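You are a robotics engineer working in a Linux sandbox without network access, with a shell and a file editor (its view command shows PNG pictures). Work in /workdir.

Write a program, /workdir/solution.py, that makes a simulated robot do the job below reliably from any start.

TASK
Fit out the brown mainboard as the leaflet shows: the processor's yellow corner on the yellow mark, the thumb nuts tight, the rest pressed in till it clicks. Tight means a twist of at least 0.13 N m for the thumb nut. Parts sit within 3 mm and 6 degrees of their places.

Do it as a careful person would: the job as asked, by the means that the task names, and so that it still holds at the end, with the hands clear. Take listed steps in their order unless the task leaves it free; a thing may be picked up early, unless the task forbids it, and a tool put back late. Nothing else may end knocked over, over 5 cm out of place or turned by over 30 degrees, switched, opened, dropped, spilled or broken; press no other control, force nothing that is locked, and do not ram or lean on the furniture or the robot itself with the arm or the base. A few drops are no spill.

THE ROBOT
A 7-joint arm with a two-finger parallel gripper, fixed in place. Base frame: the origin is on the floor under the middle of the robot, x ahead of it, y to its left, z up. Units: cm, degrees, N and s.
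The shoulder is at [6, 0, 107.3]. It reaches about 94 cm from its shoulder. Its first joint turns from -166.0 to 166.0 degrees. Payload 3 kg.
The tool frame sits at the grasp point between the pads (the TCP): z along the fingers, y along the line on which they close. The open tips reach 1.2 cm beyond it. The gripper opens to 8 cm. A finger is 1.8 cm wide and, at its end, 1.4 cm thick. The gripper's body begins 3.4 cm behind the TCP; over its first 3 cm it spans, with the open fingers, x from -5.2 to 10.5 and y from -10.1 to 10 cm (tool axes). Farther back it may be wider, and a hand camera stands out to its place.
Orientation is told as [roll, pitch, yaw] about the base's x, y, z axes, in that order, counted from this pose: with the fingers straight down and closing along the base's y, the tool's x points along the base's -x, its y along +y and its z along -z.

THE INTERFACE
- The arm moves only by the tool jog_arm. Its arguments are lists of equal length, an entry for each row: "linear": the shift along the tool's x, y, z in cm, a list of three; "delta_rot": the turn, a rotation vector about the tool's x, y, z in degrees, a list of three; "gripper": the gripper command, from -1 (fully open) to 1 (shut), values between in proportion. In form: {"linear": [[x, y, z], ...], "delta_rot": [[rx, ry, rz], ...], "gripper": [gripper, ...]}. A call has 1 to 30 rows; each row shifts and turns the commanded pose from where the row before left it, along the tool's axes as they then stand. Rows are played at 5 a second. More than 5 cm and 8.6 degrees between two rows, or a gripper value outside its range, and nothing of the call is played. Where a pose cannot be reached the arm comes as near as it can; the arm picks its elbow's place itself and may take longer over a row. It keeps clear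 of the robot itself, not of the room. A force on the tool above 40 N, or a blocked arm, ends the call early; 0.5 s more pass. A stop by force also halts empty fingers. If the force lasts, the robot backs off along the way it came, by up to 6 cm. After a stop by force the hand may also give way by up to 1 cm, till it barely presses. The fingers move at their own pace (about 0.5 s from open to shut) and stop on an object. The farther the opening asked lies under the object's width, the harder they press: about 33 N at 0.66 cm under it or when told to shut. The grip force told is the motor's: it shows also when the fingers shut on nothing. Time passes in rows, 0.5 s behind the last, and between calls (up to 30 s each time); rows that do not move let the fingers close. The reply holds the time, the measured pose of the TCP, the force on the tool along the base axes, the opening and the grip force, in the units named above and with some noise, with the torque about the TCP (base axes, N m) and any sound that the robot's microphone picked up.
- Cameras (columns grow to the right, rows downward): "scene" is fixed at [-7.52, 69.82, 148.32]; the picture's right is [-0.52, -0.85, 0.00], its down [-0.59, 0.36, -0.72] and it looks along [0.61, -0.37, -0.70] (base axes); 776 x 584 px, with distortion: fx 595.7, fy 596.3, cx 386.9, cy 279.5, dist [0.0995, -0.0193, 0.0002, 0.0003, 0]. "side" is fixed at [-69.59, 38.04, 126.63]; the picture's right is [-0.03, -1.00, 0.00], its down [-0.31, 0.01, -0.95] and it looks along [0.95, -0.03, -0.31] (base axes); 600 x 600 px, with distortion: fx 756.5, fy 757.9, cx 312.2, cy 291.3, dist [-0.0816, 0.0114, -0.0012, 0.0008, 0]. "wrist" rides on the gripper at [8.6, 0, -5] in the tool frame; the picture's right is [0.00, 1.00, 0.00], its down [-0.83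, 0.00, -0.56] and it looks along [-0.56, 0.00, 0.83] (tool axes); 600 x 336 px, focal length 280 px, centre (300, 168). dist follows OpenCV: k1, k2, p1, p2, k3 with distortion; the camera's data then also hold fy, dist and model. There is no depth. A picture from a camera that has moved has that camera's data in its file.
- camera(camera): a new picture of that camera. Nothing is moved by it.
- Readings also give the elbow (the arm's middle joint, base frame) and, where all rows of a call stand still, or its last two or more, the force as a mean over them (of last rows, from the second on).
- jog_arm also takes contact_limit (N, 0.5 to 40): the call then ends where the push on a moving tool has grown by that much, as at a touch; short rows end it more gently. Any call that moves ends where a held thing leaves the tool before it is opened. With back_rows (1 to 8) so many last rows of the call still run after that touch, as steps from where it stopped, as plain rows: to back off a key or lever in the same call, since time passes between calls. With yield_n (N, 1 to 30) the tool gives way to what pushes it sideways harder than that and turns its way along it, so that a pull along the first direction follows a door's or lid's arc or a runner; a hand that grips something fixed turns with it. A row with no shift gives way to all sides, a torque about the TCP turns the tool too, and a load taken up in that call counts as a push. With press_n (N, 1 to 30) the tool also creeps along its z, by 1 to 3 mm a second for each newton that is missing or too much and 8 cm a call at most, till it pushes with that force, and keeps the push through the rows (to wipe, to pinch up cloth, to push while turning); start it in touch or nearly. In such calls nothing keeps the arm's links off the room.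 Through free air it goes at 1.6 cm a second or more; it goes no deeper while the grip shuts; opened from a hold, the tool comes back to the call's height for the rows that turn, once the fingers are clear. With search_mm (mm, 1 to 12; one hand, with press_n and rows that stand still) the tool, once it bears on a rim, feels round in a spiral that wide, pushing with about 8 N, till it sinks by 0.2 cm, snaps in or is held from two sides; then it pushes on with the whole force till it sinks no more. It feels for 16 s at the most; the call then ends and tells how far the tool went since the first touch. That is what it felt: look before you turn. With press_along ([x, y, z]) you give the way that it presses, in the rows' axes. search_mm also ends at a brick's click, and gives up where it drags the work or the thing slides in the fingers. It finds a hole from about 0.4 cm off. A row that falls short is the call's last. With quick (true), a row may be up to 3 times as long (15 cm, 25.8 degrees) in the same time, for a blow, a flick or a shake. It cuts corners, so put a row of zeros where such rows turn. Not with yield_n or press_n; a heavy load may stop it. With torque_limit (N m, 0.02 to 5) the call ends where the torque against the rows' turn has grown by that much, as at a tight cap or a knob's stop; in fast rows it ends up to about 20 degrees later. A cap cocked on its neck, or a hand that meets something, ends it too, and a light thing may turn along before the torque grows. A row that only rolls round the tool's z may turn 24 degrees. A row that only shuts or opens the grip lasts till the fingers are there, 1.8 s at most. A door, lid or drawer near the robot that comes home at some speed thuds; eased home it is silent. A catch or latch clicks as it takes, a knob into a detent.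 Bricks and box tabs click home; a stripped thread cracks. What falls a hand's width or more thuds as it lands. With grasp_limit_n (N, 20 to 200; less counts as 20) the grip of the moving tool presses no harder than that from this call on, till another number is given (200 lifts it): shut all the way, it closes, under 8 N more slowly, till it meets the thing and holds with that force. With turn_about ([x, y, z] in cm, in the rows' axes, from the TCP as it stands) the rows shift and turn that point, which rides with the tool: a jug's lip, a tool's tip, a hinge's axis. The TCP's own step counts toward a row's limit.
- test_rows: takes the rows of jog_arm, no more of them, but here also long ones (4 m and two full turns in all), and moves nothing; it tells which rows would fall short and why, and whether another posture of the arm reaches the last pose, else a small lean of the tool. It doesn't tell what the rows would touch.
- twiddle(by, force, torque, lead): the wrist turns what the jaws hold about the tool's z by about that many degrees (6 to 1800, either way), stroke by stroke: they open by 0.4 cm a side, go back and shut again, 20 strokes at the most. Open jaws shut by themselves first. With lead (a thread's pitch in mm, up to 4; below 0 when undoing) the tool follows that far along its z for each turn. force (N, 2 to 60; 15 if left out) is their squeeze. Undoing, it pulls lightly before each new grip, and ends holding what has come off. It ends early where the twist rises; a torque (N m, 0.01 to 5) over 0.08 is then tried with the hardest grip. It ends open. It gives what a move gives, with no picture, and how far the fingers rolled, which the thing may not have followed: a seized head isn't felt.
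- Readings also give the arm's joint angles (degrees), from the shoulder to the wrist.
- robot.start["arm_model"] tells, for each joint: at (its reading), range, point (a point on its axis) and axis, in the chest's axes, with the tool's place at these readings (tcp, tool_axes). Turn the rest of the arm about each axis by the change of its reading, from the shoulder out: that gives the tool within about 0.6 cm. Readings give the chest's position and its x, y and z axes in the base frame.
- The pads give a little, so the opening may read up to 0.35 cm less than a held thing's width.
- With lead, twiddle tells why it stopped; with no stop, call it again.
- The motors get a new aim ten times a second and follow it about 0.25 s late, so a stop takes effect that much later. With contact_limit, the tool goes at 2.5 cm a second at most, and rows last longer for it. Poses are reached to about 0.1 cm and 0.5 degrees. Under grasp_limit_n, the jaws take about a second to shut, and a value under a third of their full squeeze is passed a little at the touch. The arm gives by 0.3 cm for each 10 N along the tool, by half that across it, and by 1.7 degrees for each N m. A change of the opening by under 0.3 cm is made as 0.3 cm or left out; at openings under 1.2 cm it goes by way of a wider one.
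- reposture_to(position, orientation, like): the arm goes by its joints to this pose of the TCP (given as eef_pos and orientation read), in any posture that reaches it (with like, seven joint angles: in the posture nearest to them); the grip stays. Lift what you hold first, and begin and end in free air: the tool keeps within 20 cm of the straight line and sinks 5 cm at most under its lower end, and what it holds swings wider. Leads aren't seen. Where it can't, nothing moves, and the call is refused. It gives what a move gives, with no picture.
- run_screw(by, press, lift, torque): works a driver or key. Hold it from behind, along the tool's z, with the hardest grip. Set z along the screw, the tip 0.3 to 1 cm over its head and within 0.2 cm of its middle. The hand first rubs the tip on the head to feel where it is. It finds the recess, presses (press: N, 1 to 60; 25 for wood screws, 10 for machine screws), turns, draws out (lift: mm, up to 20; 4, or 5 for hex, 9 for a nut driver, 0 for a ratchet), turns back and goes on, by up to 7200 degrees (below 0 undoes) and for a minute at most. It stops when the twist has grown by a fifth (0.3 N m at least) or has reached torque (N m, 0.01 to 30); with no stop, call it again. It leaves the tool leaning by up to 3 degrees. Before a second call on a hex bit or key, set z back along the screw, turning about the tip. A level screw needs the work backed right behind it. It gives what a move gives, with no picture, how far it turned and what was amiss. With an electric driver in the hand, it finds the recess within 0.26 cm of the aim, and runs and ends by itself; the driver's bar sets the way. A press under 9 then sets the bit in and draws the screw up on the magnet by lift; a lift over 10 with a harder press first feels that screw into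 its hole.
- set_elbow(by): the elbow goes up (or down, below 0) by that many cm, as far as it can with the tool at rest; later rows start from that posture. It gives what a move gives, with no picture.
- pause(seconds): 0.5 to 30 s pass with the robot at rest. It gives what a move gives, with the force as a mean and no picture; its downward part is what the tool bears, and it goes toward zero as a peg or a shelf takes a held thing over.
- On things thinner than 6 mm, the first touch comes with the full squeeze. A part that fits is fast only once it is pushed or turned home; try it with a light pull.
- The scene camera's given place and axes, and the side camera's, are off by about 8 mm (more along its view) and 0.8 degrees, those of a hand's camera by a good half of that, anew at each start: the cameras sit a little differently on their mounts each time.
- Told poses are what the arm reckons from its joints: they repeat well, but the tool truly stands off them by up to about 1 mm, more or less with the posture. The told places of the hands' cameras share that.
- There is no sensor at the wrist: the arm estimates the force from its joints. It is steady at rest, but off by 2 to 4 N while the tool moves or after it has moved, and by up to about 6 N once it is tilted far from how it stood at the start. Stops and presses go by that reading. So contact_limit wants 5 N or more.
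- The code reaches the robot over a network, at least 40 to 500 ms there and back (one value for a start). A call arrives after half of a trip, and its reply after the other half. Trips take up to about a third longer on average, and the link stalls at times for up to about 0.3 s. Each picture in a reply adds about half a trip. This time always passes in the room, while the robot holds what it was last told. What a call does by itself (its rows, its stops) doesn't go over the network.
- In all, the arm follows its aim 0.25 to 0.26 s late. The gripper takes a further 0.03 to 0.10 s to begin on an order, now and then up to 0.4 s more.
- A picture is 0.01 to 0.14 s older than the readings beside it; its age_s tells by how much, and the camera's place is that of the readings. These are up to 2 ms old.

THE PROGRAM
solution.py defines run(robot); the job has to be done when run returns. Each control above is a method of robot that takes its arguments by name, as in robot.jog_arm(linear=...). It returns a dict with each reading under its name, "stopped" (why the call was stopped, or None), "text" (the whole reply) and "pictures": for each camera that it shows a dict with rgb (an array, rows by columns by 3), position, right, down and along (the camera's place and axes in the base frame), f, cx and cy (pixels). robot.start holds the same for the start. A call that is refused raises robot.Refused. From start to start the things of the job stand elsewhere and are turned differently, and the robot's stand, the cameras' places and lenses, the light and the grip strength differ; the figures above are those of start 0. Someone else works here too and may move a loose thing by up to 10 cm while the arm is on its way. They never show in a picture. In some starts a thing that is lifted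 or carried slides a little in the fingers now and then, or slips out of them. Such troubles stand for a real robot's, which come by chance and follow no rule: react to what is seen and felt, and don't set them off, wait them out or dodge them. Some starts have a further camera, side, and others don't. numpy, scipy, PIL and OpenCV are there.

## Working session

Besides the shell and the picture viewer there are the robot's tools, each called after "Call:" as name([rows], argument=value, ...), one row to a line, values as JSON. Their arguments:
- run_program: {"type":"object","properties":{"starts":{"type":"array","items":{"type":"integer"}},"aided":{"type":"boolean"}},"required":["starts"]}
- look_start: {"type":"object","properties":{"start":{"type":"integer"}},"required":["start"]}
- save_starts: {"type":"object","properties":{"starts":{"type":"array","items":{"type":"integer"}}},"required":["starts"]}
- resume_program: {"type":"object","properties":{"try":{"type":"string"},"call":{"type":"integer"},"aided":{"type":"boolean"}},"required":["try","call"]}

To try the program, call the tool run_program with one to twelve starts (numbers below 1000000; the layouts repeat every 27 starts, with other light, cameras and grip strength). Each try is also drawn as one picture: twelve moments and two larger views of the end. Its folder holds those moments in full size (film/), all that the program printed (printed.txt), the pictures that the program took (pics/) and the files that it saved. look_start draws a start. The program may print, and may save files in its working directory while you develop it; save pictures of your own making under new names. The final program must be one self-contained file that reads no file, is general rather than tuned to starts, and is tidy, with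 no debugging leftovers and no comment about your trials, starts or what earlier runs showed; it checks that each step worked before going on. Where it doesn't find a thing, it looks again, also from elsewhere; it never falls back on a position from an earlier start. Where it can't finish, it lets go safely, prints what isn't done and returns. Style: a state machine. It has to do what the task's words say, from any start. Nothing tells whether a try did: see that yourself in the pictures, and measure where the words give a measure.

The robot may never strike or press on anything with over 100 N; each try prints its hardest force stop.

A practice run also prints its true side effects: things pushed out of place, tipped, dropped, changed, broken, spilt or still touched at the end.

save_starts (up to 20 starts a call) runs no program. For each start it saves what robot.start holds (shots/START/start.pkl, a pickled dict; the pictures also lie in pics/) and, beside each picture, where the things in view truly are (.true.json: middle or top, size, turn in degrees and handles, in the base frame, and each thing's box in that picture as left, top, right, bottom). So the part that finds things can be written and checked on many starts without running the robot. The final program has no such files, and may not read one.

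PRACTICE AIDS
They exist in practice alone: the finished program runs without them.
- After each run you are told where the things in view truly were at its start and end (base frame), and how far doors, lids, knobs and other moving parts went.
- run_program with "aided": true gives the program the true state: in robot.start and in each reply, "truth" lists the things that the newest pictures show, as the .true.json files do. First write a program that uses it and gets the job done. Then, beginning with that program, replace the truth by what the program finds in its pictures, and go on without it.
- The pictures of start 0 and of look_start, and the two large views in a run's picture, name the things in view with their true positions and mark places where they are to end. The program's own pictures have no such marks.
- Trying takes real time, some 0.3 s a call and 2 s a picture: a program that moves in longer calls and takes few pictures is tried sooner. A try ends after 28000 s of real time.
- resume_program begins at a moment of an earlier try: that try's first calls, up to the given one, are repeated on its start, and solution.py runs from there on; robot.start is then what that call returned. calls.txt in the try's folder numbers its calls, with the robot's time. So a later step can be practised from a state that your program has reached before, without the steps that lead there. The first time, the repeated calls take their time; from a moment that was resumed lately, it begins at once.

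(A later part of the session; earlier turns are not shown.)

```bash
cd /workdir && sed -n 1,340p src/g_job.py
```

```text
# ---------------------------------------------------------------------------------------------
# The job, as a state machine
# ---------------------------------------------------------------------------------------------

TOUCH = 7.0                             # the force at which a careful move stops, in N
GENTLE = 4.0                            # the push that shows how deep a part goes by itself
FIRM = 28.0                             # the hardest push that a part is given
PULL = 28.0                             # the hardest pull
NARROWER = 0.8                          # how much narrower than planned a held part may prove
STEADY = 19.0                           # the pull that is kept up on a part that is wedged
STROKES = 9                             # long turns of the wrist that run a nut down
TWISTS = (0, 9, -9, 20, -20, 35, -35)   # how far a part may have turned in the fingers
TORQUES = (0.16, 0.15, 0.14, 0.14)      # the twists that it is then tried with, in N m
PATIENCE = 7                            # how many setbacks a part may have
CLUTTER = Boxes.of([(-50, 46, -17, 17, TABLE, 5.4)])    # what parts may fill while they are not found
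LAID = {PROCESSOR: 0.25, COOLER: 0.25, NUT: 0.72}        # parts without a click: how far above their seats they may stop
SLOTTED = {MEMORY: X, GRAPHICS: Y, NETWORK: Y}          # cards, and the way that their slots run
NUDGES = (0.25, -0.25, 0.5, -0.5)                       # how far along its slot a card that sticks is tried
EASIEST_FIRST = [FAN, MEMORY, DRIVE, COOLER, SQUARE_SINK, NARROW_SINK, GRAPHICS, NETWORK, PROCESSOR, NUT, CELL]

# Views as (x, y) aimed at, distance, yaw and tilt.
TOUR = [((0, 0), 28, 0, 20), ((-8, 2), 17, -80, -20), ((-7, 3), 17, 0, 40), ((6, 0), 16, 0, -25),
        ((8, 0), 17, 80, -20), ((6, -3), 17, 170, 10)]
SURVEY = [((22, -1), 26, 90, 15), ((29, -1), 33, 0, 20), ((35, -1), 26, -90, 20),
          ((-25, -1), 26, -90, 15), ((-32, -1), 33, 0, 20), ((-37, -1), 26, 90, 20)]
SWEEP = [((x, y), 27, None, 15) for x, y in ((-46, -6), (-44, 10), (-28, 8), (-26, -8), (-6, -6), (-4, 10), (10, 8),
                                             (12, -8), (28, -8), (26, 10), (40, 8), (42, -6))]


class Job:
    """Each state is a method that does one step, checks it, and returns the state to go on with."""

    def __init__(self, robot):
        self.robot, self.arm = robot, Arm(robot)
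        self.parts = [Part(kind) for kind in KINDS for _ in kind.seats]
        self.board = np.eye(4)          # where the board is now
        self.part = None                # the part being worked on
        self.move = None                # the move planned for it
        self.way = None                 # from its grasp to where the hand comes in from
        self.grasp = None               # the tool in its frame while it is held
        self.clue = None                # a point near which it is looked for
        self.jams = 0                   # how often it has stuck on its way in, in this move

    def run(self):
        state = self.find_board
        while state:
            log("==", state.__name__, self.part.kind.name if self.part else "")
            state = state()

    # Moving

    @property
    def others(self):
        return [part for part in self.parts if part is not self.part]

    def obstacles(self, parts):
        return boxes_of(parts, FIXED + BOARD_BOXES.at(self.board))

    def ruled_out(self):
        """Where the part is not to be looked for."""
        part = self.part
        return boxes_of(self.others) + Part(part.kind, part.mistaken).boxes.grown(0.6)

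    def surroundings(self):
        """All that the hand has to keep clear of on its way."""
        parts = self.parts if self.grasp is None else self.others
        unknown = self.grasp is None and any(part.pose is None for part in parts)
        return self.obstacles(parts) + CLUTTER if unknown and self.move is None else self.obstacles(parts)

    def travel(self, end):
        """Takes the hand, and what it holds, over everything to a pose. True if it got there."""
        arm = self.arm
        load = None if self.grasp is None else self.part.kind.body.at(inverse(self.grasp))
        for again in (False, True):
            if again:
                self.go_home()
            path = route(arm, end, self.surroundings(), load)
            stopped = SHORT if path is None else arm.play(path)
            if stopped or gap(arm.tool, end)[0] > 1: log("travel failed", path is None, stopped, end, arm.tool, arm.reply["joint angles"])
            if stopped != SHORT:
                break
        return not stopped and gap(arm.tool, end)[0] < 1

    def go_home(self):
        """Brings the arm into its plain posture, with the hand high over the mat."""
        place = np.array([np.clip(self.arm.shoulder[0], -20, 20), -6, 28])
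        home = pose(place, tool_axes(heading(place - self.arm.shoulder) - 45))
        if max(gap(self.arm.tool, home)) > 3:
            self.arm.unwind(home)

    def descend(self, end, way):
        """Comes in on a pose in stages, each of which corrects the one before. True if it got there."""
        in_line = np.linalg.norm(np.cross((self.arm.tool - end)[:3, 3], unit(way))) < 0.15
        for distance in (np.linalg.norm(way), 2.0, 0.8, 0.0)[int(in_line):]:
            if self.arm.move(shifted(end, unit(way) * distance), contact_limit=TOUCH):
                break
        return gap(self.arm.tool, end)[0] < 0.3

    def let_go(self, place):
        """Opens the fingers round the part, which stands in that pose, and backs away from it."""
        arm = self.arm
        arm.ease()
        arm.set_fingers(openings(arm.width + 0.1)[1])
        self.part.pose, self.grasp = place, None
        arm.shift(way_out(arm, arm.tool, self.part.boxes, self.obstacles(self.others)), 1.5)

    # Looking

    def view_of(self, target, distance, yaw=None, tilt=0.0, others=()):
        """A list with a new view of the target, or an empty one."""
        self.move, self.arm.opening = None, FULL_OPENING
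        end = viewpoint(self.arm, target, distance, self.surroundings(), yaw, tilt, others)
        return [self.arm.look()] if end is not None and self.travel(end) else []

    def views_from(self, wishes):
        return [view for aim, *wish in wishes for view in self.view_of(np.array([*aim, 0.0]), *wish)]

    def views_around(self, target, distance, count):
        views = []
        for _ in range(count):
            views += self.view_of(target, distance, others=views)
        return views

    def sight(self, views, hints=(), near=None):
        """The likeliest sighting of the part; it may also be in a free holder."""
        kind = self.part.kind
        taken = [other.pose for other in self.others if other.kind is kind and other.pose is not None]
        free = [pose(place) for place in kind.holders if all(gap(pose(place), other)[0] > 1 for other in taken)]
        sighting = Search(kind, views, self.ruled_out(), near).best([*hints, *(Sighting(place, True) for place in free)])
        log("sight", sighting, view=views, shape=kind.shape)
        return sighting

    def note(self, sighting, views, examined):
        """Takes a sighting for the part's place if it is sure, which is returned."""
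        part = self.part
        part.pose, self.clue = sighting.pose if sighting.sure else None, sighting.pose[:3, 3]
        part.flat, part.views, part.examined, part.seat = sighting.flat, views, examined, None
        return sighting.sure

    def board_in(self, view, place):
        """The board's pose as a view has it, with the part in that place; None if it isn't about where it was."""
        blockers = boxes_of(self.others + [Part(self.part.kind, place)]).grown(0.15)
        fits = [fit_edges(BOARD, self.board, [view], slack, reaches=reaches, blockers=blockers) for slack, reaches in
                (([0.12, 0.12, 0.12, 0.05, 0.05, 0.1], (4, 2)), ([0.6, 0.6, 0.1, 0.05, 0.05, 2], (20, 12, 6, 3, 2)))]
        fit = fits[1] if fits[1].support > fits[0].support + 0.1 else fits[0]
        log("board", fit, self.board, fits[0].support, fits[1].support, view=view, shape=BOARD)
        if fit.support < 0.3 and fit.count > 100:
            return None
        if fit is fits[1] or gap(fit.pose, self.board)[0] > 0.2:
            self.shift_board(fit.pose)
        return fit.pose

    def shift_board(self, place):
        """Takes note that the board, with all that is on it, has slid to a pose."""
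        place = pose(place[:3, 3] * [1, 1, 0], turn(Z * heading(place[:3, 0])))
        for part in self.parts:
            if part.seat is not None:
                part.pose = place @ inverse(self.board) @ part.pose
        self.board = place

    def check_grasp(self, view):
        """Measures how the part sits in the fingers, where it may have slid or turned. True if it is there."""
        arm, kind, tool = self.arm, self.part.kind, self.arm.tool
        if arm.width < max(0.1, self.move.width - NARROWER):
            return False
        if kind is CELL:
            return True                 # too little of it shows, and its slot centres it
        expected = tool @ inverse(self.grasp)
        fit = fit_edges(kind.shape, expected, [view], [0.15, 0.08, 0.1, 0.3, 0.3, 0.3], tool[:3, :3])
        first = fit
        if fit.support < 0.8:
            down, slack = -retreat(tool) @ tool[:3, :3], [0.3, 0.08, 0.3, 0.5 + np.hypot(*self.move.skew), 6, 0.5]
            rivals = [(fit.support + 0.2, fit)]
            for slide, angle in itertools.product(np.r_[np.outer([0, 0.5, 1.1], down), [0.6 * X, -0.6 * X]], TWISTS):
                change = pose(0.5 * Z + slide) @ about(Y, angle) @ pose(-0.5 * Z)
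                rival = fit_edges(kind.shape, tool @ change @ inverse(self.grasp), [view], slack, tool[:3, :3])
                doubt = np.dot(gap(rival.pose, expected), [0.03, 0.004]) + 0.1 * (rival.count < 0.6 * fit.count)
                rivals.append((rival.support - doubt, rival))
            fit = max(rivals, key=lambda entry: entry[0])[1]
        log("in hand", fit, expected, int(fit is not first), first.support, arm.width, view=view, shape=kind.shape)
        if fit.support > 0.3:
            self.grasp = inverse(fit.pose) @ tool
        return True

    def check_fins(self, view):
        """Makes sure that a held part with fins is the way round it was taken to be. If not, its pose is set right."""
        part, move, place = self.part, self.move, self.arm.tool @ inverse(self.grasp)
        change = inverse(place) @ Search(part.kind, [view], NOTHING).by_fins(place, 0.25)
        if gap(part.kind.nearest(change, np.eye(4)), np.eye(4))[1] < 10:
            return True
        log("fins", change)
        self.grasp, move.grasp = inverse(change) @ self.grasp, inverse(change) @ move.grasp
        part.pose, move.start, move.end = part.pose @ change, move.start @ change, move.end @ change
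        return False

    def setback(self, state):
        """Counts a step that didn't work, and goes on with that state while there is patience left."""
        self.part.setbacks += 1
        return state if self.part.setbacks <= PATIENCE else self.give_up

    # States: finding things

    def find_board(self):
        """Spots the board in the scene camera's picture, and then from above."""
        arm = self.arm
        for _ in range(2):
            data = self.robot.camera(camera="scene")["pictures"]["scene"]
            for guess in spot_board(View(data, told_pose(data)), (45, 0), 70, np.arange(69.0, 82, 3))[:3]:
                arm.frame = shifted(guess, 4 * Z)
                for view in self.view_of(0 * Z, 32, 0, 20):
                    view.pose = arm.frame @ view.pose
                    near = spot_board(view, guess[:3, 3], 28, guess[2, 3] + np.arange(-7.5, 8, 1.5))[0]
                    view.pose = inverse(near) @ view.pose
                    arm.gains = white_balance([view])
                    view.image *= arm.gains
                    fit = fit_edges(BOARD, self.board, [view], [2, 2, 2, 0.02, 0.02, 3], reaches=(16, 12, 8, 4, 2))
                    log("board", fit)
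                    if fit.support > 0.45:
                        arm.frame = near @ fit.pose
                        return self.calibrate
        return self.give_up

    def calibrate(self):
        """Measures the board's pose and the wrist camera's true place from several sides."""
        arm = self.arm
        views = self.views_from(TOUR)
        if len(views) < 3:
            return self.give_up
        fit = fit_edges(BOARD, self.board, views, [2, 2, 2, 0.02, 0.02, 3] + [0.5] * 6, reaches=(16, 12, 8, 4, 2, 2))
        log("calibrated", fit, len(views), fit.mount[:3, 3], rotvec(fit.mount[:3, :3]))
        arm.frame, arm.mount = arm.frame @ fit.pose, arm.mount @ fit.mount
        return self.survey if fit.support > 0.4 else self.give_up

    def survey(self):
        """Finds the parts on both sides of the board."""
        views = self.views_from(SURVEY)
        for self.part in sorted(self.parts, key=lambda part: EASIEST_FIRST.index(part.kind)):
            self.note(self.sight(views), views, False)
        for self.part in self.parts:
            if self.part.pose is None:
                self.look_closely(self.sight(self.part.views), self.part.views)
        return self.choose

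    def look_closely(self, sighting, views):
        """Checks a sighting from near by. True if the part is found."""
        views = self.views_around(sighting.pose[:3, 3], 13 + self.part.kind.radius, 2) + views
        return self.note(self.sight(views, [sighting], self.part.pose), views, True)

    def examine(self):
        """Measures a part that doesn't rest squarely."""
        found = self.look_closely(Sighting(self.part.pose, self.part.flat), self.part.views)
        return self.choose if found else self.setback(self.search)

    def search(self):
        """Looks for the part near the clue, and then all over the bench."""
        part = self.part
        last = [] if part.pose is None else [Sighting(part.pose, part.flat)]
        part.pose = part.seat = None
        for place in ([] if self.clue is None else [self.clue]) + [None]:
            views = self.views_from(SWEEP) if place is None else self.views_around(place * [1, 1, 0], 25, 3)
            if self.look_closely(self.sight(views, last), views):
                return self.choose
        return self.setback(self.uncover)

    def uncover(self):
        """Puts aside a part that leans on something, as that may be the one that is missing."""
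        leaning = [part for part in self.others if part.pose is not None and part.seat is None and not part.flat]
        return self.put_aside(sorted(leaning, key=lambda part: -part.kind.radius))

    def refind_board(self):
        """Finds the board again after it has been moved."""
        views = self.views_around(self.board[:3, 3], 30, 2)
        blockers = boxes_of([part for part in self.parts if part.seat is None])
        guesses = [self.board] + [guess for view in views for guess in spot_board(view, self.board[:3, 3], 30, [0.0])[:1]]
        fits = [fit_edges(BOARD, guess, views, [2, 2, 0.05, 0.02, 0.02, 4], reaches=(12, 8, 4, 2), blockers=blockers)
                for guess in guesses if views]
        if fits:
            self.shift_board(max(fits, key=lambda fit: fit.support).pose)
        return self.choose

    # States: planning

    def free_seats(self, kind):
        return [seat for seat in kind.seats if all(other.seat != seat for other in self.others)]

    def plan(self, others, aside=False):
        move = Planner(self.arm, self.part, others, self.board, aside).next_move(self.free_seats(self.part.kind))
        log("plan", self.part.kind.name, move)
        return move

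    def choose(self):
        """Picks the next part in the leaflet's order, and plans its move."""
        steps = [[part for part in self.parts if part.kind in step and not part.done] for step in STEPS]
        waiting = next(filter(None, steps), None)
        if waiting is None:
            return self.finish
        waiting.sort(key=lambda part: (part.pose is None, KINDS.index(part.kind),
                                       0 if part.pose is None else -np.linalg.norm(part.pose[:3, 3] - self.arm.shoulder)))
        unseen = [part for part in self.parts if part.pose is None and not part.setbacks]
        for self.part in unseen + waiting:
            part = self.part
            if part.pose is None:
                self.clue = np.array(part.kind.holders[0]) if part.kind.holders else None
                return self.search
            if not part.flat and not part.examined:
                return self.examine
            self.move = self.plan(self.others)
            if np.isfinite(self.move.cost):
                return self.approach
        return self.setback(self.make_room)

    def make_room(self):
        """Puts aside a loose part that is in the way of the one whose turn it is."""
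        part = self.part
        needed = part.boxes + part.kind.body.at(self.board @ pose(self.free_seats(part.kind)))
        distances = {other: other.boxes.room(needed, 12).min() for other in self.others
                     if other.pose is not None and other.seat is None and other.kind.rests}
        near = sorted((other for other in distances if distances[other] < 12), key=distances.get)
        for other in near[:3]:
            if np.isfinite(self.plan([p for p in self.others if p is not other]).cost):
                return self.put_aside([other] + near)
        return self.put_aside(near) if part.examined else self.examine

    def put_aside(self, parts):
        """Plans a move out of the way for the first of these parts that has one."""
        for self.part in [part for part in parts if not part.moved_aside]:
            part = self.part
            if part.flat or part.examined or self.look_closely(Sighting(part.pose), part.views):
                self.move = self.plan(self.others, aside=True)
                if np.isfinite(self.move.cost):
                    return self.approach
        return self.choose

    # States: moving a part

    def approach(self):
        """Goes to just short of the grasp, and makes sure that the part is where it was seen."""
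        arm, part, move = self.arm, self.part, self.move
```

```bash
cd /workdir && sed -n 340,667p src/g_job.py; cat src/z_dev.py
```

```text
        arm, part, move = self.arm, self.part, self.move
        arm.opening = openings(move.width, move.skew)[0]
        self.way = way_out(arm, move.tool, part.boxes, self.obstacles(self.others))
        if not self.travel(shifted(move.tool, self.way)):
            part.failed.append(move.tool)
            return self.setback(self.examine)
        view = arm.look()
        here = Search(part.kind, [view], self.ruled_out()).confirm(part.pose, part.flat)
        log("hover", here, part.pose, view=view, shape=part.kind.shape)
        self.clue = part.pose[:3, 3]
        if not here.sure and not (part.examined and here.support + here.colour > 0.6):
            part.failed.append(move.tool)
            return self.setback(self.search)
        best = Search(part.kind, [view] + part.views, self.ruled_out(), here.pose).best([here])
        place = part.kind.nearest(best.pose, move.start)
        log("hover2", best, part.pose)
        if gap(place, move.start)[0] > 0.6 or gap(place, move.start)[1] > 12:
            self.note(best, [view] + part.views, False)
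            return self.setback(self.search if part.pose is None else self.examine)
        if part.flat and best.flat and part.kind is not CELL:
            place = part.kind.nearest(here.pose, move.start)
        part.pose = move.start = self.true_to(place, move.start)
        return self.take

    def true_to(self, place, planned):
        """A measured pose, but for a round part without the turn about its axis, which tells nothing."""
        axis, count = self.part.kind.turns
        if count < 8:
            return place
        return pose(place[:3, 3], turn(swing(planned[:3, :3] @ axis, place[:3, :3] @ axis)) @ planned[:3, :3])

    def take(self):
        """Takes the part and lifts it."""
        arm, part, move = self.arm, self.part, self.move
        if self.descend(move.tool, self.way):
            if part.lying:
                arm.shift(-0.4 * Z, 0.1, contact_limit=TOUCH)   # its edge is thin, so the tips feel for the ground
            arm.set_fingers(0.0)
            log("shut", arm.width, move.width, arm.force, inverse(move.tool) @ arm.tool)
            if max(0.1, move.width - NARROWER) < arm.width < move.width + 0.45 + np.hypot(*move.skew) / 25:
                grasp = inverse(move.start) @ askew(arm.tool, *np.negative(move.skew))
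                self.grasp = grasp @ pose(Y * (inverse(grasp) @ move.grasp)[1, 3])
                part.seat, self.jams = None, 0
                return self.lift
            if arm.width < 0.1 and part.kind is CELL and not part.lying:
                part.mistaken = part.pose                       # an empty holder looks much like it
            arm.set_fingers(openings(move.width, move.skew)[0])
        log("missed", inverse(move.tool) @ arm.tool, arm.force)
        part.failed.append(move.tool)
        arm.shift(self.way)
        return self.setback(self.search)

    def lift(self):
        """Lifts the part, unless it won't come."""
        arm, part, move = self.arm, self.part, self.move
        arm.ease()
        if part.kind is MEMORY and part.flat and move.skew[0]:
            self.draw_out()
        top = shifted(arm.tool, 2.5 * Z)
        if arm.move(top, 0.3, contact_limit=PULL):
            self.work_loose(top)
        log("lifted", inverse(top) @ arm.tool, arm.force, arm.width)
        if arm.width < 0.1:
            return self.dropped
        if gap(arm.tool, top)[0] < 1.5:
            return self.carry
        self.let_go(move.start)
        part.failed.append(move.tool)
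        part.setbacks += PATIENCE // 2
        return self.setback(self.search)

    def work_loose(self, top):
        """Keeps up a steady pull on a part that is wedged, for as long as it comes, up to the height of a pose."""
        arm, heights = self.arm, [-np.inf] * 5
        for _ in range(100):
            if arm.width < 0.1 or arm.tool[2, 3] > top[2, 3] or heights[-1] < heights[-5] + 0.08:
                break
            if arm.force[2] > -STEADY:
                arm.shift(np.r_[SIDE_GIVE * arm.force[:2], 0.12])
            else:
                arm.call("pause", seconds=15)
                heights.append(arm.tool[2, 3])
                log("pulled", (arm.tool - top)[:3, 3], arm.force, arm.width)

    def draw_out(self):
        """Raises a stick over its holder's end stop, and draws it lengthwise out of the far cheeks. Held askew it
        binds there, so the hand gives way sideways, and squares up as far as its reach allows."""
        arm, move = self.arm, self.move
        start, twist = arm.tool, move.skew[0]
        along, across = move.start[:3, :2].T * np.sign(move.grasp[0, 3])
        for _ in range(24):
            gone = (arm.tool - start)[:3, 3]
            if gone @ along > 2.5 or arm.width < 0.1 or abs(arm.force[2]) > PULL:
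                break
            step = 0.2 * Z if gone[2] < 1.2 else 0.4 * along
            aim = shifted(arm.tool, step + 1.2 * SIDE_GIVE * across * (arm.force @ across))
            undone = np.sign(twist) * np.clip(5 * arm.spare_reach(aim) + 0.8, 0, min(abs(twist), 2))
            arm.move(askew(aim, -undone, 0))
            twist -= undone
            log("drawn", gone, twist, arm.force, arm.width)

    def carry(self):
        """Brings the part over its goal, and measures both there."""
        arm, part, move = self.arm, self.part, self.move
        entry = part.kind.entry if move.role == "seat" else 0.0
        arrived = self.travel(shifted(move.end, Z * (entry + 1.5)) @ self.grasp)
        view = arm.look()
        planned = arm.tool @ inverse(self.grasp)
        if not self.check_grasp(view):
            return self.dropped
        self.grasp = inverse(self.true_to(arm.tool @ inverse(self.grasp), planned)) @ arm.tool
        if not arrived:
            self.jams += 1
            arm.shift(2 * Z)
            return self.setback(self.carry if self.jams < 2 else self.take_back)
        distance, angle = gap(arm.tool @ inverse(self.grasp), planned)
        if distance > 0.5 or angle > 5:
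            if self.hand_fits():
                return self.setback(self.carry)
            if part.kind.rests:
                return self.setback(self.take_back)
            self.grasp = move.grasp     # its slot will turn it back in the fingers
        if not self.check_fins(view) and move.role == "seat":
            return self.setback(self.take_back)
        if move.role != "seat":
            return self.stand_up if move.role == "prop" and part.kind is CELL else self.set_down
        seat = self.seat_at(move.end)
        twin = inverse(self.board @ pose(seat)) @ move.end
        board = self.board_in(view, arm.tool @ inverse(self.grasp))
        if board is None:
            return self.setback(self.take_back)
        move.end = board @ pose(seat) @ part.kind.nearest(np.eye(4), twin)
        return self.insert

    def seat_at(self, place):
        return min(self.part.kind.seats, key=lambda seat: np.linalg.norm(apply(self.board, seat) - place[:3, 3]))

    def hand_fits(self):
        """Whether the hand can bring the part to its goal as it holds it now."""
        tools, obstacles = (self.move.end @ self.grasp)[None], self.obstacles(self.others)
        room = least_room(HAND_BOXES + finger_boxes(self.arm.width, self.arm.width + 0.7), tools, obstacles, 1)
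        return room[0] > -0.1 and np.isfinite(arm_cost(self.arm, tools, obstacles)[0])

    def take_back(self):
        """Turns the move into one that puts the part down again."""
        self.part.failed.append(self.move.end @ self.move.grasp)
        self.move.end = Planner(self.arm, self.part, self.others, self.board).put_down(self.grasp, self.move.width)
        self.move.role = "start"
        return self.carry

    def dropped(self):
        """The fingers are empty: the part is to be looked for under them."""
        self.clue, self.grasp = self.arm.tool[:3, 3], None
        return self.setback(self.search)

    def height(self):
        """How far the held part is above its goal."""
        return (self.arm.tool @ inverse(self.grasp) - self.move.end)[2, 3]

    def lower(self, entry):
        """Lowers the part towards its goal till it meets something."""
        tool = self.move.end @ self.grasp
        for height in (entry + 0.8, entry + 0.4, entry + 0.15, entry - 0.15, -0.35):
            if self.arm.move(shifted(tool, Z * height), 0.2 if height < entry else 1.0, contact_limit=TOUCH):
                break
        log("lowered", inverse(self.move.end) @ self.arm.tool @ inverse(self.grasp), self.arm.force, self.arm.clicked)

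    def set_down(self):
        """Stands the part on the mat, and sees how it has come to rest."""
        part, move = self.part, self.move
        self.lower(0.0)
        if self.arm.width < 0.1:
            return self.dropped
        lying = part.lying
        self.let_go(move.end)
        part.moved_aside, part.mistaken = True, None
        if lying:
            part.pose, self.clue = None, move.end[:3, 3]
            return self.setback(self.search)
        views = [self.arm.look()]
        found = self.note(Search(part.kind, views, self.ruled_out()).confirm(move.end, True), views, False)
        if move.role == "start":
            return self.refind_board
        return self.choose if found else self.search

    def stand_up(self):
        """Swivels the cell between the pads by pressing its lower rim against a block, till it hangs straight down."""
        arm, move = self.arm, self.move
        slanted = move.end @ self.grasp
        back = unit(slanted[:3, 2] * [1, 1, 0])
        place = pose(move.end[:3, 3], turn(Z * (heading(back) + 90)))
        upright = pose(place[:3, 3], turn(swing(slanted[:3, 2], -Z))) @ shifted(slanted, -place[:3, 3])
        for tool in (shifted(slanted, 1.2 * back + 1.5 * Z), shifted(slanted, 1.2 * back - 0.1 * Z), slanted, upright):
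            arm.move(tool, 0.3, contact_limit=2 * TOUCH)
            log("swivel", inverse(tool) @ arm.tool, arm.force, arm.width); arm.look()
        self.grasp, move.role = inverse(place) @ upright, "spot"
        arm.shift(0.5 * back + Z, 0.3); arm.look()
        for yaw in (0, 180):
            move.end = pose(CELL.holders[0] + 0.2 * Z, turn(Z * yaw))
            if self.hand_fits():
                break
        return self.carry

    def insert(self):
        """Sets the part into its seat, and presses it home if it is of those that click."""
        arm, kind = self.arm, self.part.kind
        arm.clicked = False
        self.lower(kind.entry)
        arm.push(GENTLE)
        if self.jams and not arm.clicked and self.height() > LAID.get(kind, kind.entry - 0.2):
            arm.play([arm.tool] * 30, press_n=10, search_mm=2 + self.jams, press_along=(-arm.tool[2, :3]).tolist())
            log("felt", arm.reply["text"][-200:], self.height())
        if kind not in LAID:
            arm.push(FIRM)
        for offset in NUDGES if kind in SLOTTED else ():
            if not arm.clicked and self.height() > kind.entry - 0.3 and arm.width > 0.1:
                self.nudge(self.move.end[:3, :3] @ SLOTTED[kind] * offset)
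        log("pushed", inverse(self.move.end) @ arm.tool @ inverse(self.grasp), arm.force, arm.clicked)
        if arm.width < 0.1:
            return self.dropped
        if arm.clicked or self.height() < LAID.get(kind, 0.55 if kind in SLOTTED else 0.3) or self.jams and not kind.rests:
            return self.release
        self.jams += 1
        arm.ease()
        arm.shift(Z * (kind.entry + 1.5 - self.height()), 0.8)
        return self.setback(self.carry if self.jams < 3 else self.take_back)

    def nudge(self, offset):
        """Pushes again a little off the aim, as for a part of which one end has caught on its slot."""
        arm = self.arm
        arm.ease()
        aim = shifted(self.move.end @ self.grasp, offset + Z * (self.height() + 0.25))
        for _ in range(2):
            arm.move(aim, 0.15, contact_limit=TOUCH + 3)
        log("nudged", offset, inverse(self.move.end) @ arm.tool @ inverse(self.grasp), arm.force)
        arm.push(FIRM)

    def release(self):
        """Lets go of the part on its seat, and checks by sight that it sits there."""
        arm, part, move = self.arm, self.part, self.move
        part.seat = self.seat_at(move.end)
        self.let_go(shifted(move.end, Z * 0.54 * (part.kind is NUT)))
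        if arm.clicked and part.kind not in LAID:
            part.done = True
            return self.choose
        if not self.sits(arm.look()):
            self.clue = part.pose[:3, 3]
            return self.setback(self.search)
        if part.kind is NUT:
            return self.tighten
        part.done = part.kind in LAID
        return self.choose if part.done else self.press

    def sits(self, view):
        """Whether a view shows the part on its seat. Its pose is set to what is seen."""
        part = self.part
        board = self.board_in(view, part.pose)
        seat = part.kind.nearest((self.board if board is None else board) @ pose(part.seat), part.pose)
        fit = max((fit_edges(part.kind.shape, part.pose, [view], [0.2, 0.2, 0.1, 2, 2, 3], reaches=(reach, 4, 2),
                             blockers=boxes_of(self.others)) for reach in (4, 10)), key=lambda fit: fit.support)
        log("sits", fit, seat, view=view, shape=part.kind.shape)
        part.pose = self.true_to(fit.pose, seat)
        off, angle = (part.pose - seat)[:3, 3], gap(part.pose, seat)[1]
        return fit.support > 0.35 and np.hypot(*off[:2]) < 0.25 and off[2] < LAID.get(part.kind, 0.5) + 0.1 and angle < 5

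    def press(self):
        """Presses a part that hasn't clicked yet with the tips of the shut fingers."""
        arm, part = self.arm, self.part
        self.clue = part.pose[:3, 3]
        tool = upright_over(arm, apply(part.pose, part.kind.push) + TIP * Z, 0.0, self.obstacles(self.others))
        arm.opening = 0.0
        if tool is not None and self.travel(shifted(tool, 2.5 * Z)):
            arm.move(shifted(tool, -0.4 * Z), 0.3, contact_limit=TOUCH)
            arm.push(FIRM + 4)
            log("pressed", inverse(tool) @ arm.tool, arm.force, arm.clicked)
            arm.ease()
            arm.shift(HOVER * Z)
        if not arm.clicked:
            return self.setback(self.search)
        part.pose, part.done = part.kind.nearest(self.board @ pose(part.seat), part.pose), True
        return self.choose

    def tighten(self):
        """Runs the nut down its stud with long strokes of the wrist, and tries its twist."""
        arm, part = self.arm, self.part
        seat = apply(self.board, part.seat)
        self.clue, arm.opening = seat, 2.7
        middle = heading(seat - arm.shoulder) - (arm.kinematics.low[6] + arm.kinematics.high[6]) / 2 - 90
        tool = pose([*part.pose[:2, 3], 5.3], tool_axes(middle + 120))
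        if not (self.travel(shifted(tool, 3 * Z)) and self.descend(tool, 3 * Z)):
            arm.shift(HOVER * Z)
            return self.setback(self.search)
        for _ in range(STROKES):
            rolls = np.r_[0, 0, np.arange(1, 11), [10] * 3, np.arange(9, -1, -1)] * 23.9
            stopped = arm.play([tool @ about(Z, roll) for roll in rolls], [2.7] + [0.0] * 13 + [2.7] * 11)
            if stopped:
                break
        arm.move(tool @ about(Z, 120))
        tight = False
        for torque in TORQUES:
            tight = tight or "torque asked for" in (arm.call("twiddle", by=900, lead=0.8, torque=torque, force=40) or "")
        log("twiddle", tight, arm.reply["text"][-110:])
        arm.set_fingers(2.7)
        arm.shift(HOVER * Z)
        part.pose = pose(seat)
        part.done = self.sits(arm.look()) and tight
        return self.choose if part.done else self.setback(self.search)

    # States: the end

    def finish(self):
        self.arm.shift(12 * Z)
        print("The board is fitted out.")

    def give_up(self):
        """Puts down what is held, takes the hand away, and tells what is left."""
        if self.grasp is not None:
            self.take_back()
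            if not self.travel(shifted(self.move.end, 1.5 * Z) @ self.grasp):
                self.go_home()
            self.arm.shift(Z * (TABLE - self.arm.tool[2, 3]), 0.4, contact_limit=TOUCH)
            self.let_go(self.arm.tool @ inverse(self.grasp))
        self.arm.shift(10 * Z)
        print("Not done:", ", ".join(part.kind.name for part in self.parts if not part.done))


def run(robot):
    Job(robot).run()


# ---- development only ----
import pickle, time, traceback
np.set_printoptions(suppress=True, precision=2, linewidth=200)
DEV = dict(n=0, robot=None, t0=time.time(), job=None)
def fmt(a):
    if isinstance(a, Fit): return f"[sup {a.support:.2f} n {a.count} at {a.pose[:3,3]}]"
    if isinstance(a, Sighting): return f"[sup {a.support:.2f} col {a.colour:.2f} m {a.merit:.2f} {'flat' if a.flat else 'FREE'} {'' if a.sure else 'UNSURE'} at {a.pose[:3,3].round(1)} up {a.pose[2,:3].round(1)}]"
    if isinstance(a, Move):
        if not np.isfinite(a.cost): return 'NONE'
        f=lambda t:f"lean {angle_between(t[:3,2],-Z):.0f} yaw {(split_axes(t[:3,:3])[1]-90+180)%360-180:.0f}"
        return f"cost {a.cost:.1f} skew {a.skew} w {a.width:.1f} at {a.grasp[:3,3]} {f(a.tool)} -> {a.role} {a.end[:3,3].round(1)} {f(a.end@a.grasp)}"
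    if isinstance(a, np.ndarray) and a.shape == (4, 4): return f"{a[:3,3]}r{rotvec(a[:3,:3]).round(1)}"
    if isinstance(a, float): return f"{a:.2f}"
    return str(a).replace('\n',' | ')
def overlay(shape,place,view,half=None,size=440,reach=2,blockers=None,gamma=.7):
    c=view.project(apply(place,shape.corners)); c=np.clip(c,-20,view.size+20); mid=(c.min(0)+c.max(0))/2
    half=half or max((c.max(0)-c.min(0))*[1,4/3])/2*1.15+25
    sc=size/(2*half); A=np.array([[sc,0,size/2-sc*mid[0]],[0,sc,size*3/8-sc*mid[1]]])
    im=cv2.warpAffine((255*np.clip(view.image/200,0,1)**gamma).astype(np.uint8)[:,:,::-1],A,(size,size*3//4),flags=cv2.INTER_CUBIC)
    k,px,n,off,sco=trace_edges(shape,place,view,reach,blockers)
    good=(sco*np.exp(-.5*(off/.5)**2)).sum(1)>.12
    for p,g in zip(px@A[:,:2].T+A[:,2],good): cv2.circle(im,(int(p[0]*16),int(p[1]*16)),18,(0,255,0) if g else (0,0,255),-1,cv2.LINE_AA,4)
    return im
def log(*a, view=None, shape=None):
    a=list(a)
    if len(a)>2 and isinstance(a[1],(Fit,Sighting)) and isinstance(a[2],np.ndarray) and a[2].shape==(4,4):
        d=pose(a[1].pose[:3,3]-a[2][:3,3],a[1].pose[:3,:3]@a[2][:3,:3].T); a[2]='d '+fmt(d)
    r=DEV['robot']; tag=''
    if isinstance(view,list):
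        view=[v for v in view if v.inside(v.project(a[1].pose[:3,3]))]; view=min(view,key=lambda v:np.linalg.norm(v.eye-a[1].pose[:3,3]),default=None)
        a.insert(2,DEV['job'].part.kind.name)
    if view is not None:
        DEV['n']+=1; tag=f"#{DEV['n']}"
        im=overlay(shape,a[1].pose,view); cv2.putText(im,f"{tag} {a[0]} {a[1].support:.2f}",(4,16),0,.55,(0,255,255),1,cv2.LINE_AA)
        cv2.imwrite(f"o{DEV['n']:03d}.jpg",im)
    if r is None: print(*map(fmt,a)); return
    with open('log.txt','a') as f: print(f"{r.calls} t{r.clock:.0f}",tag,*map(fmt,a),file=f)
    if a[0]=='==' and a[1] in('choose','give_up','finish'):
        j=DEV['job']
        with open('states.pkl','ab') as f: pickle.dump(dict(call=r.calls,frame=j.arm.frame,mount=j.arm.mount,gains=j.arm.gains,board=j.board,opening=j.arm.opening,
            parts=[(p.kind.name,p.pose,p.flat,p.seat,p.done,p.moved_aside) for p in j.parts]),f)
class Spy:
    def __init__(s,r): s.r=r; s.start=r.start; s.Refused=r.Refused; s.calls=0; s.clock=0
    def __getattr__(s,name):
        def f(**k):
            try: o=getattr(s.r,name)(**k)
            except s.Refused as e: log('REFUSED',name,str(e)[:200]); raise
            s.calls+=1; s.clock=o.get('clock',s.clock)
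            with open('replies.txt','a') as g: print(s.calls,name,{q:(v if q not in('linear','delta_rot','gripper') else len(v)) for q,v in k.items()},o['text'].replace('\n',' | ')[:1100],file=g)
            for line in o['text'].split('\n'):
                if line.startswith('heard') and line!='heard: snap' or line.startswith('stopped') and 'as much as was asked' not in line: log('!!',line[:160])
            if name=='camera' and k['camera']=='wrist':
                d=dict(o['pictures']['wrist']); d.pop('rgb'); o2=DEV['job'].arm.reply; d.update(call=s.calls,width=o2['grip_width'],eef=o2['eef_pos'],ori=o2['orientation'])
                with open('cams.pkl','ab') as g: pickle.dump(d,g)
            return o
        return f
def run(robot):
    DEV['robot']=Spy(robot); DEV['job']=job=Job(DEV['robot'])
    try:
        if 'RESUME' in globals():
            R=RESUME; K={k.name:k for st in STEPS for k in st}; a=job.arm; A=lambda x:None if x is None else np.array(x)
            a.frame,a.mount,a.gains,job.board,a.opening=A(R['frame']),A(R['mount']),A(R['gains']),A(R['board']),R['opening']
            job.parts=[Part(K[n],A(p),flat=f,seat=s,done=d,moved_aside=m) for n,p,f,s,d,m in R['parts']]; DEV['robot'].calls=R['call']
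            job.find_board=job.choose
        job.run()
    except Exception: print(traceback.format_exc())
    print('real',round(time.time()-DEV['t0']),'setbacks',[(p.kind.name,p.setbacks) for p in job.parts if p.setbacks])
```

```bash
cd /workdir && cat src/a_geom.py src/b_arm.py; cat mk.py ed.py x7.py
```

```text
"""Fit out the mainboard as its leaflet shows.

Lengths are in cm and angles in degrees. A pose is a 4 x 4 matrix. Unless said otherwise, places are
in the board's frame: origin in the middle of the board's top face, y towards its ports, z up.
"""
import dataclasses
import functools
import itertools
import re
from dataclasses import dataclass, field

import cv2
import numpy as np
from scipy.spatial import ConvexHull
from scipy.spatial.distance import cdist
from scipy.spatial.transform import Rotation

cv2.setNumThreads(1)
RANDOM = np.random.default_rng(0)

# ---------------------------------------------------------------------------------------------
# Geometry
# ---------------------------------------------------------------------------------------------

X, Y, Z = np.eye(3)
DOWN = np.diag([-1.0, 1.0, -1.0])       # the tool's axes at orientation [0, 0, 0]
CUBE = Rotation.create_group("O").as_matrix()   # the turns that leave a cube as it is


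def unit(v):
    return v / np.maximum(np.linalg.norm(v, axis=-1, keepdims=True), 1e-9)


def turn(vector):
    """The rotation matrix (or matrices) of a rotation vector in degrees."""
    return Rotation.from_rotvec(np.asarray(vector, float), degrees=True).as_matrix()


def rotvec(matrix):
    return Rotation.from_matrix(matrix).as_rotvec(degrees=True)


def pose(place=(0, 0, 0), axes=np.eye(3)):
    place, axes = np.asarray(place, float), np.asarray(axes, float)
    out = np.zeros(np.broadcast_shapes(place.shape[:-1], axes.shape[:-2]) + (4, 4))
    out[..., :3, :3], out[..., :3, 3], out[..., 3, 3] = axes, place, 1
    return out


def inverse(t):
    return np.linalg.inv(t)


def apply(t, points):
    return np.asarray(points, float) @ t[:3, :3].T + t[:3, 3]


def shifted(t, by):
    return pose(t[..., :3, 3] + by, t[..., :3, :3])


def angle_between(a, b):
    return np.degrees(np.arccos(np.clip(np.sum(unit(a) * unit(b), axis=-1), -1, 1)))


def gap(a, b):
    """The distance and the angle between two poses."""
    return np.linalg.norm(a[:3, 3] - b[:3, 3]), np.linalg.norm(rotvec(a[:3, :3].T @ b[:3, :3]))


def swing(a, b):
    """The shortest turn that takes direction a to direction b, as a rotation vector."""
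    return unit(np.cross(a, b)) * angle_between(a, b)[..., None]


def heading(v):
    return np.degrees(np.arctan2(v[..., 1], v[..., 0]))


def tool_axes(yaw, tilt=0.0):
    """Fingers down and the camera on the -y side, tilted so as to raise the camera, then turned."""
    return turn(Z * (yaw + 90)) @ turn(Y * tilt) @ DOWN


@dataclass
class Boxes:
    """A set of oriented boxes: their poses and half sizes."""
    poses: np.ndarray
    halves: np.ndarray

    @staticmethod
    def of(spans):
        """From rows of (x0, x1, y0, y1, z0, z1)."""
        spans = np.array(spans, float).reshape(-1, 3, 2)
        return Boxes(pose(spans.mean(2)), np.abs(spans[..., 1] - spans[..., 0]) / 2)

    def at(self, t):
        """The boxes moved by one pose, or by each of several."""
        moved = (t.reshape(-1, 1, 4, 4) @ self.poses).reshape(-1, 4, 4)
        return Boxes(moved, np.tile(self.halves, (len(moved) // max(len(self.halves), 1), 1)))

    def __add__(self, other):
        return Boxes(np.concatenate([self.poses, other.poses]), np.concatenate([self.halves, other.halves]))

    def corners(self):
        signs = np.array(list(itertools.product((-1, 1), repeat=3)))
        local = self.halves[:, None] * signs
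        return (local @ self.poses[:, :3, :3].transpose(0, 2, 1) + self.poses[:, None, :3, 3]).reshape(-1, 3)

    def grown(self, by):
        return Boxes(self.poses, np.maximum(self.halves + by, 1e-3))

    def cast(self, origin, rays):
        """For each ray, how many of its lengths away it first meets a box."""
        axes = self.poses[:, :3, :3]
        start = ((origin - self.poses[:, None, :3, 3]) @ axes).astype(np.float32)
        slope = (rays.reshape(-1, 3) @ axes + 1e-9).astype(np.float32)
        middle, half = -start / slope, self.halves[:, None].astype(np.float32) / np.abs(slope)
        near, far = (middle - half).max(2), (middle + half).min(2)
        return np.where((near < far) & (far > 0), near, np.inf).min(0, initial=np.inf).reshape(rays.shape[:-1])

    def room(self, other, most=3.0):
        """For each box, its distance to the other boxes by separating axes; below 0 they overlap."""
        out = np.full(len(self.halves), float(most))
        reach_a, reach_b = ((np.abs(b.poses[:, :3, :3]) @ b.halves[..., None])[..., 0] for b in (self, other))
        apart = np.abs(self.poses[:, None, :3, 3] - other.poses[None, :, :3, 3]) - reach_a[:, None] - reach_b
        i, j = np.nonzero(apart.max(2) < most)
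        if len(i):
            a, b = (t[:, :3, :3].transpose(0, 2, 1) for t in (self.poses[i], other.poses[j]))
            crossed = np.cross(a[:, :, None], b[:, None]).reshape(-1, 9, 3)
            axes = unit(np.concatenate([a, b, crossed], 1))
            between = np.abs(axes @ (self.poses[i, :3, 3] - other.poses[j, :3, 3])[..., None])
            for rows, half in ((a, self.halves[i]), (b, other.halves[j])):
                between = between - np.abs(axes @ rows.transpose(0, 2, 1)) @ half[..., None]
            between = np.where(np.linalg.norm(axes, axis=2) > 0.99, between[..., 0], -np.inf)
            np.minimum.at(out, i, between.max(1))
        return out


# ---------------------------------------------------------------------------------------------
# The arm
# ---------------------------------------------------------------------------------------------

CAMERA_MOUNT = pose([8.62, 0.0, -5.04], np.array([[0, 1, 0], [-0.8268, 0, -0.5626], [-0.5626, 0, 0.8268]]).T)
FULL_OPENING = 8.0
TIP = 1.2                               # how far the finger tips reach beyond the TCP
SHORT = "out of reach"                  # how a reply tells that a row fell short
SIDE_GIVE, AXIAL_GIVE = 0.012, 0.022    # a little less than the arm gives for each newton


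def finger_boxes(opening, widest=0.0):
    """The fingers at an opening, or all that they sweep between it and a wider one."""
    near, far = opening / 2, max(opening, widest) / 2
    return Boxes.of([(-w, w, side * (near + a), side * (far + b), z0, z1) for side in (1, -1)
                     for w, a, b, z0, z1 in ((0.9, 0, 1.4, -0.7, TIP), (1.0, 0.8, 2.0, -1.7, -0.7),
                                             (1.1, 1.2, 2.65, -3.4, -1.7))])


HAND_BOXES = Boxes.of([
    (-2.1, 2.1, -10.2, 10.2, -5.5, -3.4), (-2.7, 2.7, -10.2, 10.2, -10.5, -5.5),      # body
    (-5.25, -2.7, -2.5, 2.5, -8.0, -4.1), (2.7, 8.0, -0.7, 0.7, -9.8, -6.4),          # back block, stalk
    (-4.5, 4.5, -9.0, 4.5, -15.0, -10.5), (-5.0, 5.0, -5.0, 5.0, -27.0, -15.0),       # flange, wrist
]) + Boxes.of([(-1.3, 1.3, -1.3, 1.3, -2.4, 0.0)]).at(CAMERA_MOUNT)


class Kinematics:
    """Inverse kinematics from the arm's model, for many poses at once (base frame)."""

    def __init__(self, start):
        model = start["arm_model"]
        chest = pose(start["chest position"], np.array(start["chest axes"]).T)
        self.at = np.array(model["at"], float)
        self.low, self.high = np.array(model["range"], float).T + [[5], [-5]]
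        self.low[3] = 36.0              # straighter than this, the elbow gains no reach
        self.points = apply(chest, model["point"])
        self.axes = unit(np.array(model["axis"]) @ chest[:3, :3].T)
        self.tool = chest @ pose(model["tcp"], turn(rotvec(np.array(model["tool_axes"]).T)))
        self.shoulder = self.points[0]
        self.wrist = apply(inverse(self.tool), self.points[5])      # in the tool's frame
        self.span = np.linalg.norm(self.forward(self.low[None])[1][0, 5] - self.shoulder)

    def forward(self, joints):
        """The tool's poses, and each joint's point and axis."""
        t = np.tile(np.eye(4), (len(joints), 1, 1))
        points, axes = [], []
        for k, (point, axis) in enumerate(zip(self.points, self.axes)):
            points.append(t[:, :3, :3] @ point + t[:, :3, 3])
            axes.append(t[:, :3, :3] @ axis)
            r = turn((joints[:, k] - self.at[k])[:, None] * axis)
            t = t @ pose(point - r @ point, r)
        return t @ self.tool, np.stack(points, 1), np.stack(axes, 1)

    def solve(self, tools):
        """Joint angles with the elbow up, whether they reach the poses, and the joints' points."""
        azimuth = heading(tools[:, :3, 3] - self.shoulder)
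        roll = (azimuth - split_axes(tools[:, :3, :3])[1] + 225) % 360 - 225
        joints = np.tile([0, 30.0, 0, 100, 0, 50, 0], (len(tools), 1))
        joints[:, 0], joints[:, 6] = azimuth, roll
        for step in range(22):
            reached, points, axes = self.forward(joints)
            error = np.c_[tools[:, :3, 3] - reached[:, :3, 3],
                          20 * np.radians(rotvec(tools[:, :3, :3] @ reached[:, :3, :3].transpose(0, 2, 1)))]
            jacobian = np.concatenate([np.cross(axes, reached[:, None, :3, 3] - points), 20 * axes], 2)
            jacobian = jacobian * np.array([1, 1, 0.5, 1, 1, 1, 1])[:, None]
            square = jacobian.transpose(0, 2, 1) @ jacobian + np.eye(6) * (20.0 if step < 4 else 0.5)
            change = np.degrees(jacobian @ np.linalg.solve(square, error[..., None]))[..., 0]
            change *= [1, 1, 0.5, 1, 1, 1, 1] / np.maximum(1, np.abs(change).max(1, keepdims=True) / 25)
            joints = np.clip(joints + change, self.low, self.high)
        return joints, np.linalg.norm(error, axis=1) < 0.1, points


def split_axes(axes):
    """Tool axes as a lean from straight down (rotation vector) that follows a yaw."""
    lean = swing(np.broadcast_to(-Z, axes[..., 2].shape), axes[..., 2])
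    upright = np.swapaxes(turn(lean), -1, -2) @ axes
    return lean, heading(-upright[..., 0])


class Arm:
    """Moves the tool to poses in the board's frame and keeps the latest readings. Every move is counted
    from the measured pose, so that it also makes up for what the move before it missed."""

    def __init__(self, robot):
        self.robot = robot
        self.kinematics = Kinematics(robot.start)
        self.frame = np.eye(4)          # the board's frame in the base frame
        self.mount = np.eye(4)          # the true wrist camera in the told one
        self.gains = np.ones(3)         # its white balance
        self.bias = np.zeros(3)         # what the TCP's reading lacks against the camera's
        self.opening = FULL_OPENING
        self.reply = robot.start
        self.clicked = False            # a click has been heard since this was last cleared

    @property
    def tool(self):
        axes = Rotation.from_euler("xyz", self.reply["orientation"], degrees=True).as_matrix() @ DOWN
        return inverse(self.frame) @ pose(np.array(self.reply["eef_pos"]) + self.bias, axes)

    @property
    def shoulder(self):
        return apply(inverse(self.frame), self.kinematics.shoulder)

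    @property
    def width(self):
        return self.reply["grip_width"]

    @property
    def force(self):
        return np.array(self.reply["contact_force"]) @ self.frame[:3, :3]

    def call(self, name, **arguments):
        """Returns why the call was stopped or refused, or None."""
        try:
            self.reply = getattr(self.robot, name)(**arguments)
        except self.robot.Refused as refusal:
            return f"refused: {refusal}"
        self.clicked |= bool(re.search("heard:.*(snap|click)", self.reply["text"]))
        return self.reply["stopped"] or (SHORT if SHORT in self.reply["text"] else None)

    def solve(self, tools):
        joints, reached, points = self.kinematics.solve(self.frame @ tools.reshape(-1, 4, 4))
        return joints, reached, apply(inverse(self.frame), points)

    def spare_reach(self, tools):
        """How much farther from the shoulder the wrist could be at these poses."""
        wrist, to_shoulder = self.kinematics.wrist, self.shoulder - tools[..., :3, 3]
        along = np.sum(to_shoulder * tools[..., :3, 2], -1)
        beside = np.sqrt(np.sum(to_shoulder ** 2, -1) - along ** 2)
        return self.kinematics.span - np.hypot(along - wrist[2], beside - np.hypot(*wrist[:2]))

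    def line(self, start, end, step=4.5, angle=8.0):
        """Poses from start to end, turning the way that the last joint's range allows."""
        ends = np.array([start, end])
        lean, yaw = split_axes(ends[:, :3, :3])
        if gap(start, end)[1] < 20 and np.linalg.norm((start - end)[:2, 3]) < 8:
            yaw[1] = yaw[0] + (yaw[1] - yaw[0] + 180) % 360 - 180
        else:
            azimuth = heading(ends[:, :3, 3] - self.shoulder)
            azimuth[1] = azimuth[0] + (azimuth[1] - azimuth[0] + 180) % 360 - 180
            rolls = self.solve(ends)[0][:, 6]
            if gap(start, self.tool)[1] < 1:
                rolls[0] = self.reply["joint angles"][6]
            yaw += 360 * np.round((azimuth - rolls - yaw) / 360)
        turned = 1.12 * np.hypot(np.linalg.norm(lean[1] - lean[0]), yaw[1] - yaw[0])
        count = max(1, int(np.ceil(max(gap(start, end)[0] / step, turned / angle) - 1e-6)))
        s = np.arange(1, count + 1)[:, None] / count
        axes = turn(lean[0] + s * (lean[1] - lean[0])) @ turn(Z * (yaw[0] + s * (yaw[1] - yaw[0]))) @ DOWN
        return list(pose(start[:3, 3] + s * (end[:3, 3] - start[:3, 3]), axes))

    def play(self, poses, openings=None, **options):
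        """Runs through the poses, one a row. Returns why the arm stopped early, or None."""
        poses = np.array([self.tool] + poses)
        steps = inverse(poses[:-1]) @ poses[1:]
        commands = np.clip(1 - 2 * np.array(openings or [self.opening] * len(steps)) / FULL_OPENING, -1, 1)
        for rows in np.split(np.arange(len(steps)), range(30, len(steps), 30)):
            stopped = self.call("jog_arm", linear=steps[rows, :3, 3].round(5).tolist(), gripper=commands[rows].tolist(),
                                delta_rot=rotvec(steps[rows, :3, :3]).round(4).tolist(), **options)
            if stopped:
                return stopped
        return None

    def move(self, end, step=4.5, **options):
        return self.play(self.line(self.tool, end, step) + [end], **options)

    def shift(self, by, step=4.5, **options):
        return self.move(shifted(self.tool, by), step, **options)

    def unwind(self, home):
        """Raises the tool to the height of a pose, and goes there by the joints, into the arm's plain posture."""
        for _ in range(8):
            if self.tool[2, 3] < home[2, 3] - 1:
                self.shift(Z * (home - self.tool)[2, 3])
        if self.tool[2, 3] > home[2, 3] - 8:
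            aim = self.frame @ home
            angles = Rotation.from_matrix(aim[:3, :3] @ DOWN.T).as_euler("xyz", degrees=True)
            self.call("reposture_to", position=aim[:3, 3].tolist(), orientation=angles.tolist(),
                      like=self.solve(home)[0][0].tolist())

    def set_fingers(self, opening):
        self.opening = opening
        return self.play([self.tool] * 2)

    def push(self, most):
        """Presses straight down in small steps, giving way sideways, till a click comes or the force is spent."""
        for _ in range(16):
            force = self.force
            if self.clicked or force[2] > most:
                break
            self.shift(np.r_[SIDE_GIVE * force[:2], -np.clip(0.02 * (most + 3 - force[2]), 0.08, 0.25)])

    def ease(self):
        """Takes the load off the tool, so that it doesn't spring when it lets go."""
        for _ in range(4):
            if np.linalg.norm(self.force) > 6:
                self.shift(self.force * [SIDE_GIVE, SIDE_GIVE, AXIAL_GIVE])

    def look(self):
        """The wrist camera's view. Its told place is finer than the TCP's reading, and sets that right."""
        data = self.robot.camera(camera="wrist")["pictures"]["wrist"]
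        self.bias = (told_pose(data) @ inverse(CAMERA_MOUNT))[:3, 3] - self.reply["eef_pos"]
        camera = inverse(self.frame) @ told_pose(data) @ self.mount
        return View(data, camera, self.gains, finger_boxes(self.width).grown(0.1).at(self.tool))


def told_pose(data):
    return pose(data["position"], turn(rotvec(np.array([data["right"], data["down"], data["along"]]).T)))
import sys,pickle,numpy as np
run,call,body=sys.argv[1],int(sys.argv[2]),sys.argv[3]
S=[]
with open(f'runs/{run}/states.pkl','rb') as f:
    while True:
        try: S.append(pickle.load(f))
        except EOFError: break
s=[q for q in S if q['call']<=call][-1]
import glob
src=''.join(open(f).read() for f in sorted(glob.glob('src/[a-z]_*.py')))
L=lambda x: None if x is None else np.asarray(x).tolist()
R=dict(call=call,frame=L(s['frame']),mount=L(s['mount']),gains=L(s['gains']),board=L(s['board']),opening=s['opening'],parts=[(n,L(p),bool(f),se,bool(d),bool(m)) for n,p,f,se,d,m in s['parts']])
open('solution.py','w').write(src+f"\nRESUME={R!r}\nFRAME=RESUME['frame']\n"+(open(body).read() if body!='-' else ''))
print('state of call',s['call'])
def sub(f,a,b):
    f='/workdir/src/'+f; s=open(f).read(); assert s.count(a)==1,(f,s.count(a),a); open(f,'w').write(s.replace(a,b))

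def run(robot):
    DEV['robot']=Spy(robot); DEV['job']=j=Job(DEV['robot']); arm=j.arm
    R=RESUME; K={k.name:k for st in STEPS for k in st}; A=lambda x:None if x is None else np.array(x)
    arm.frame,arm.mount,arm.gains,j.board=A(R['frame']),A(R['mount']),A(R['gains']),A(R['board']); DEV['robot'].calls=R['call']
    j.parts=[Part(K[n],A(p),flat=f,seat=s,done=d,moved_aside=m) for n,p,f,s,d,m in R['parts']]
    j.choose(); m=j.move; print(j.part.kind.name,fmt(m))
    m.grasp=about(Y,-15)@m.grasp@pose(-0.1*Z)
    j.approach(); j.take(); j.lift(); j.carry(); end=m.end
    for rot in ROTS:
        m.end=end@about(Y,rot) if np.isscalar(rot) else end@about(Z,180)@about(Y,rot[0])
        j.travel(shifted(m.end,2.4*Z)@j.grasp); arm.clicked=False
        j.lower(0.9); arm.push(16)
        t=[q for q in arm.robot.camera(camera='scene').get('truth',[]) if 'cell' in q['name']]
        print(rot,arm.clicked,round(j.height(),2),arm.force.round(),t)
        if arm.clicked: break
        arm.ease(); arm.shift(2.4*Z,0.8)
    j.let_go(m.end)
```

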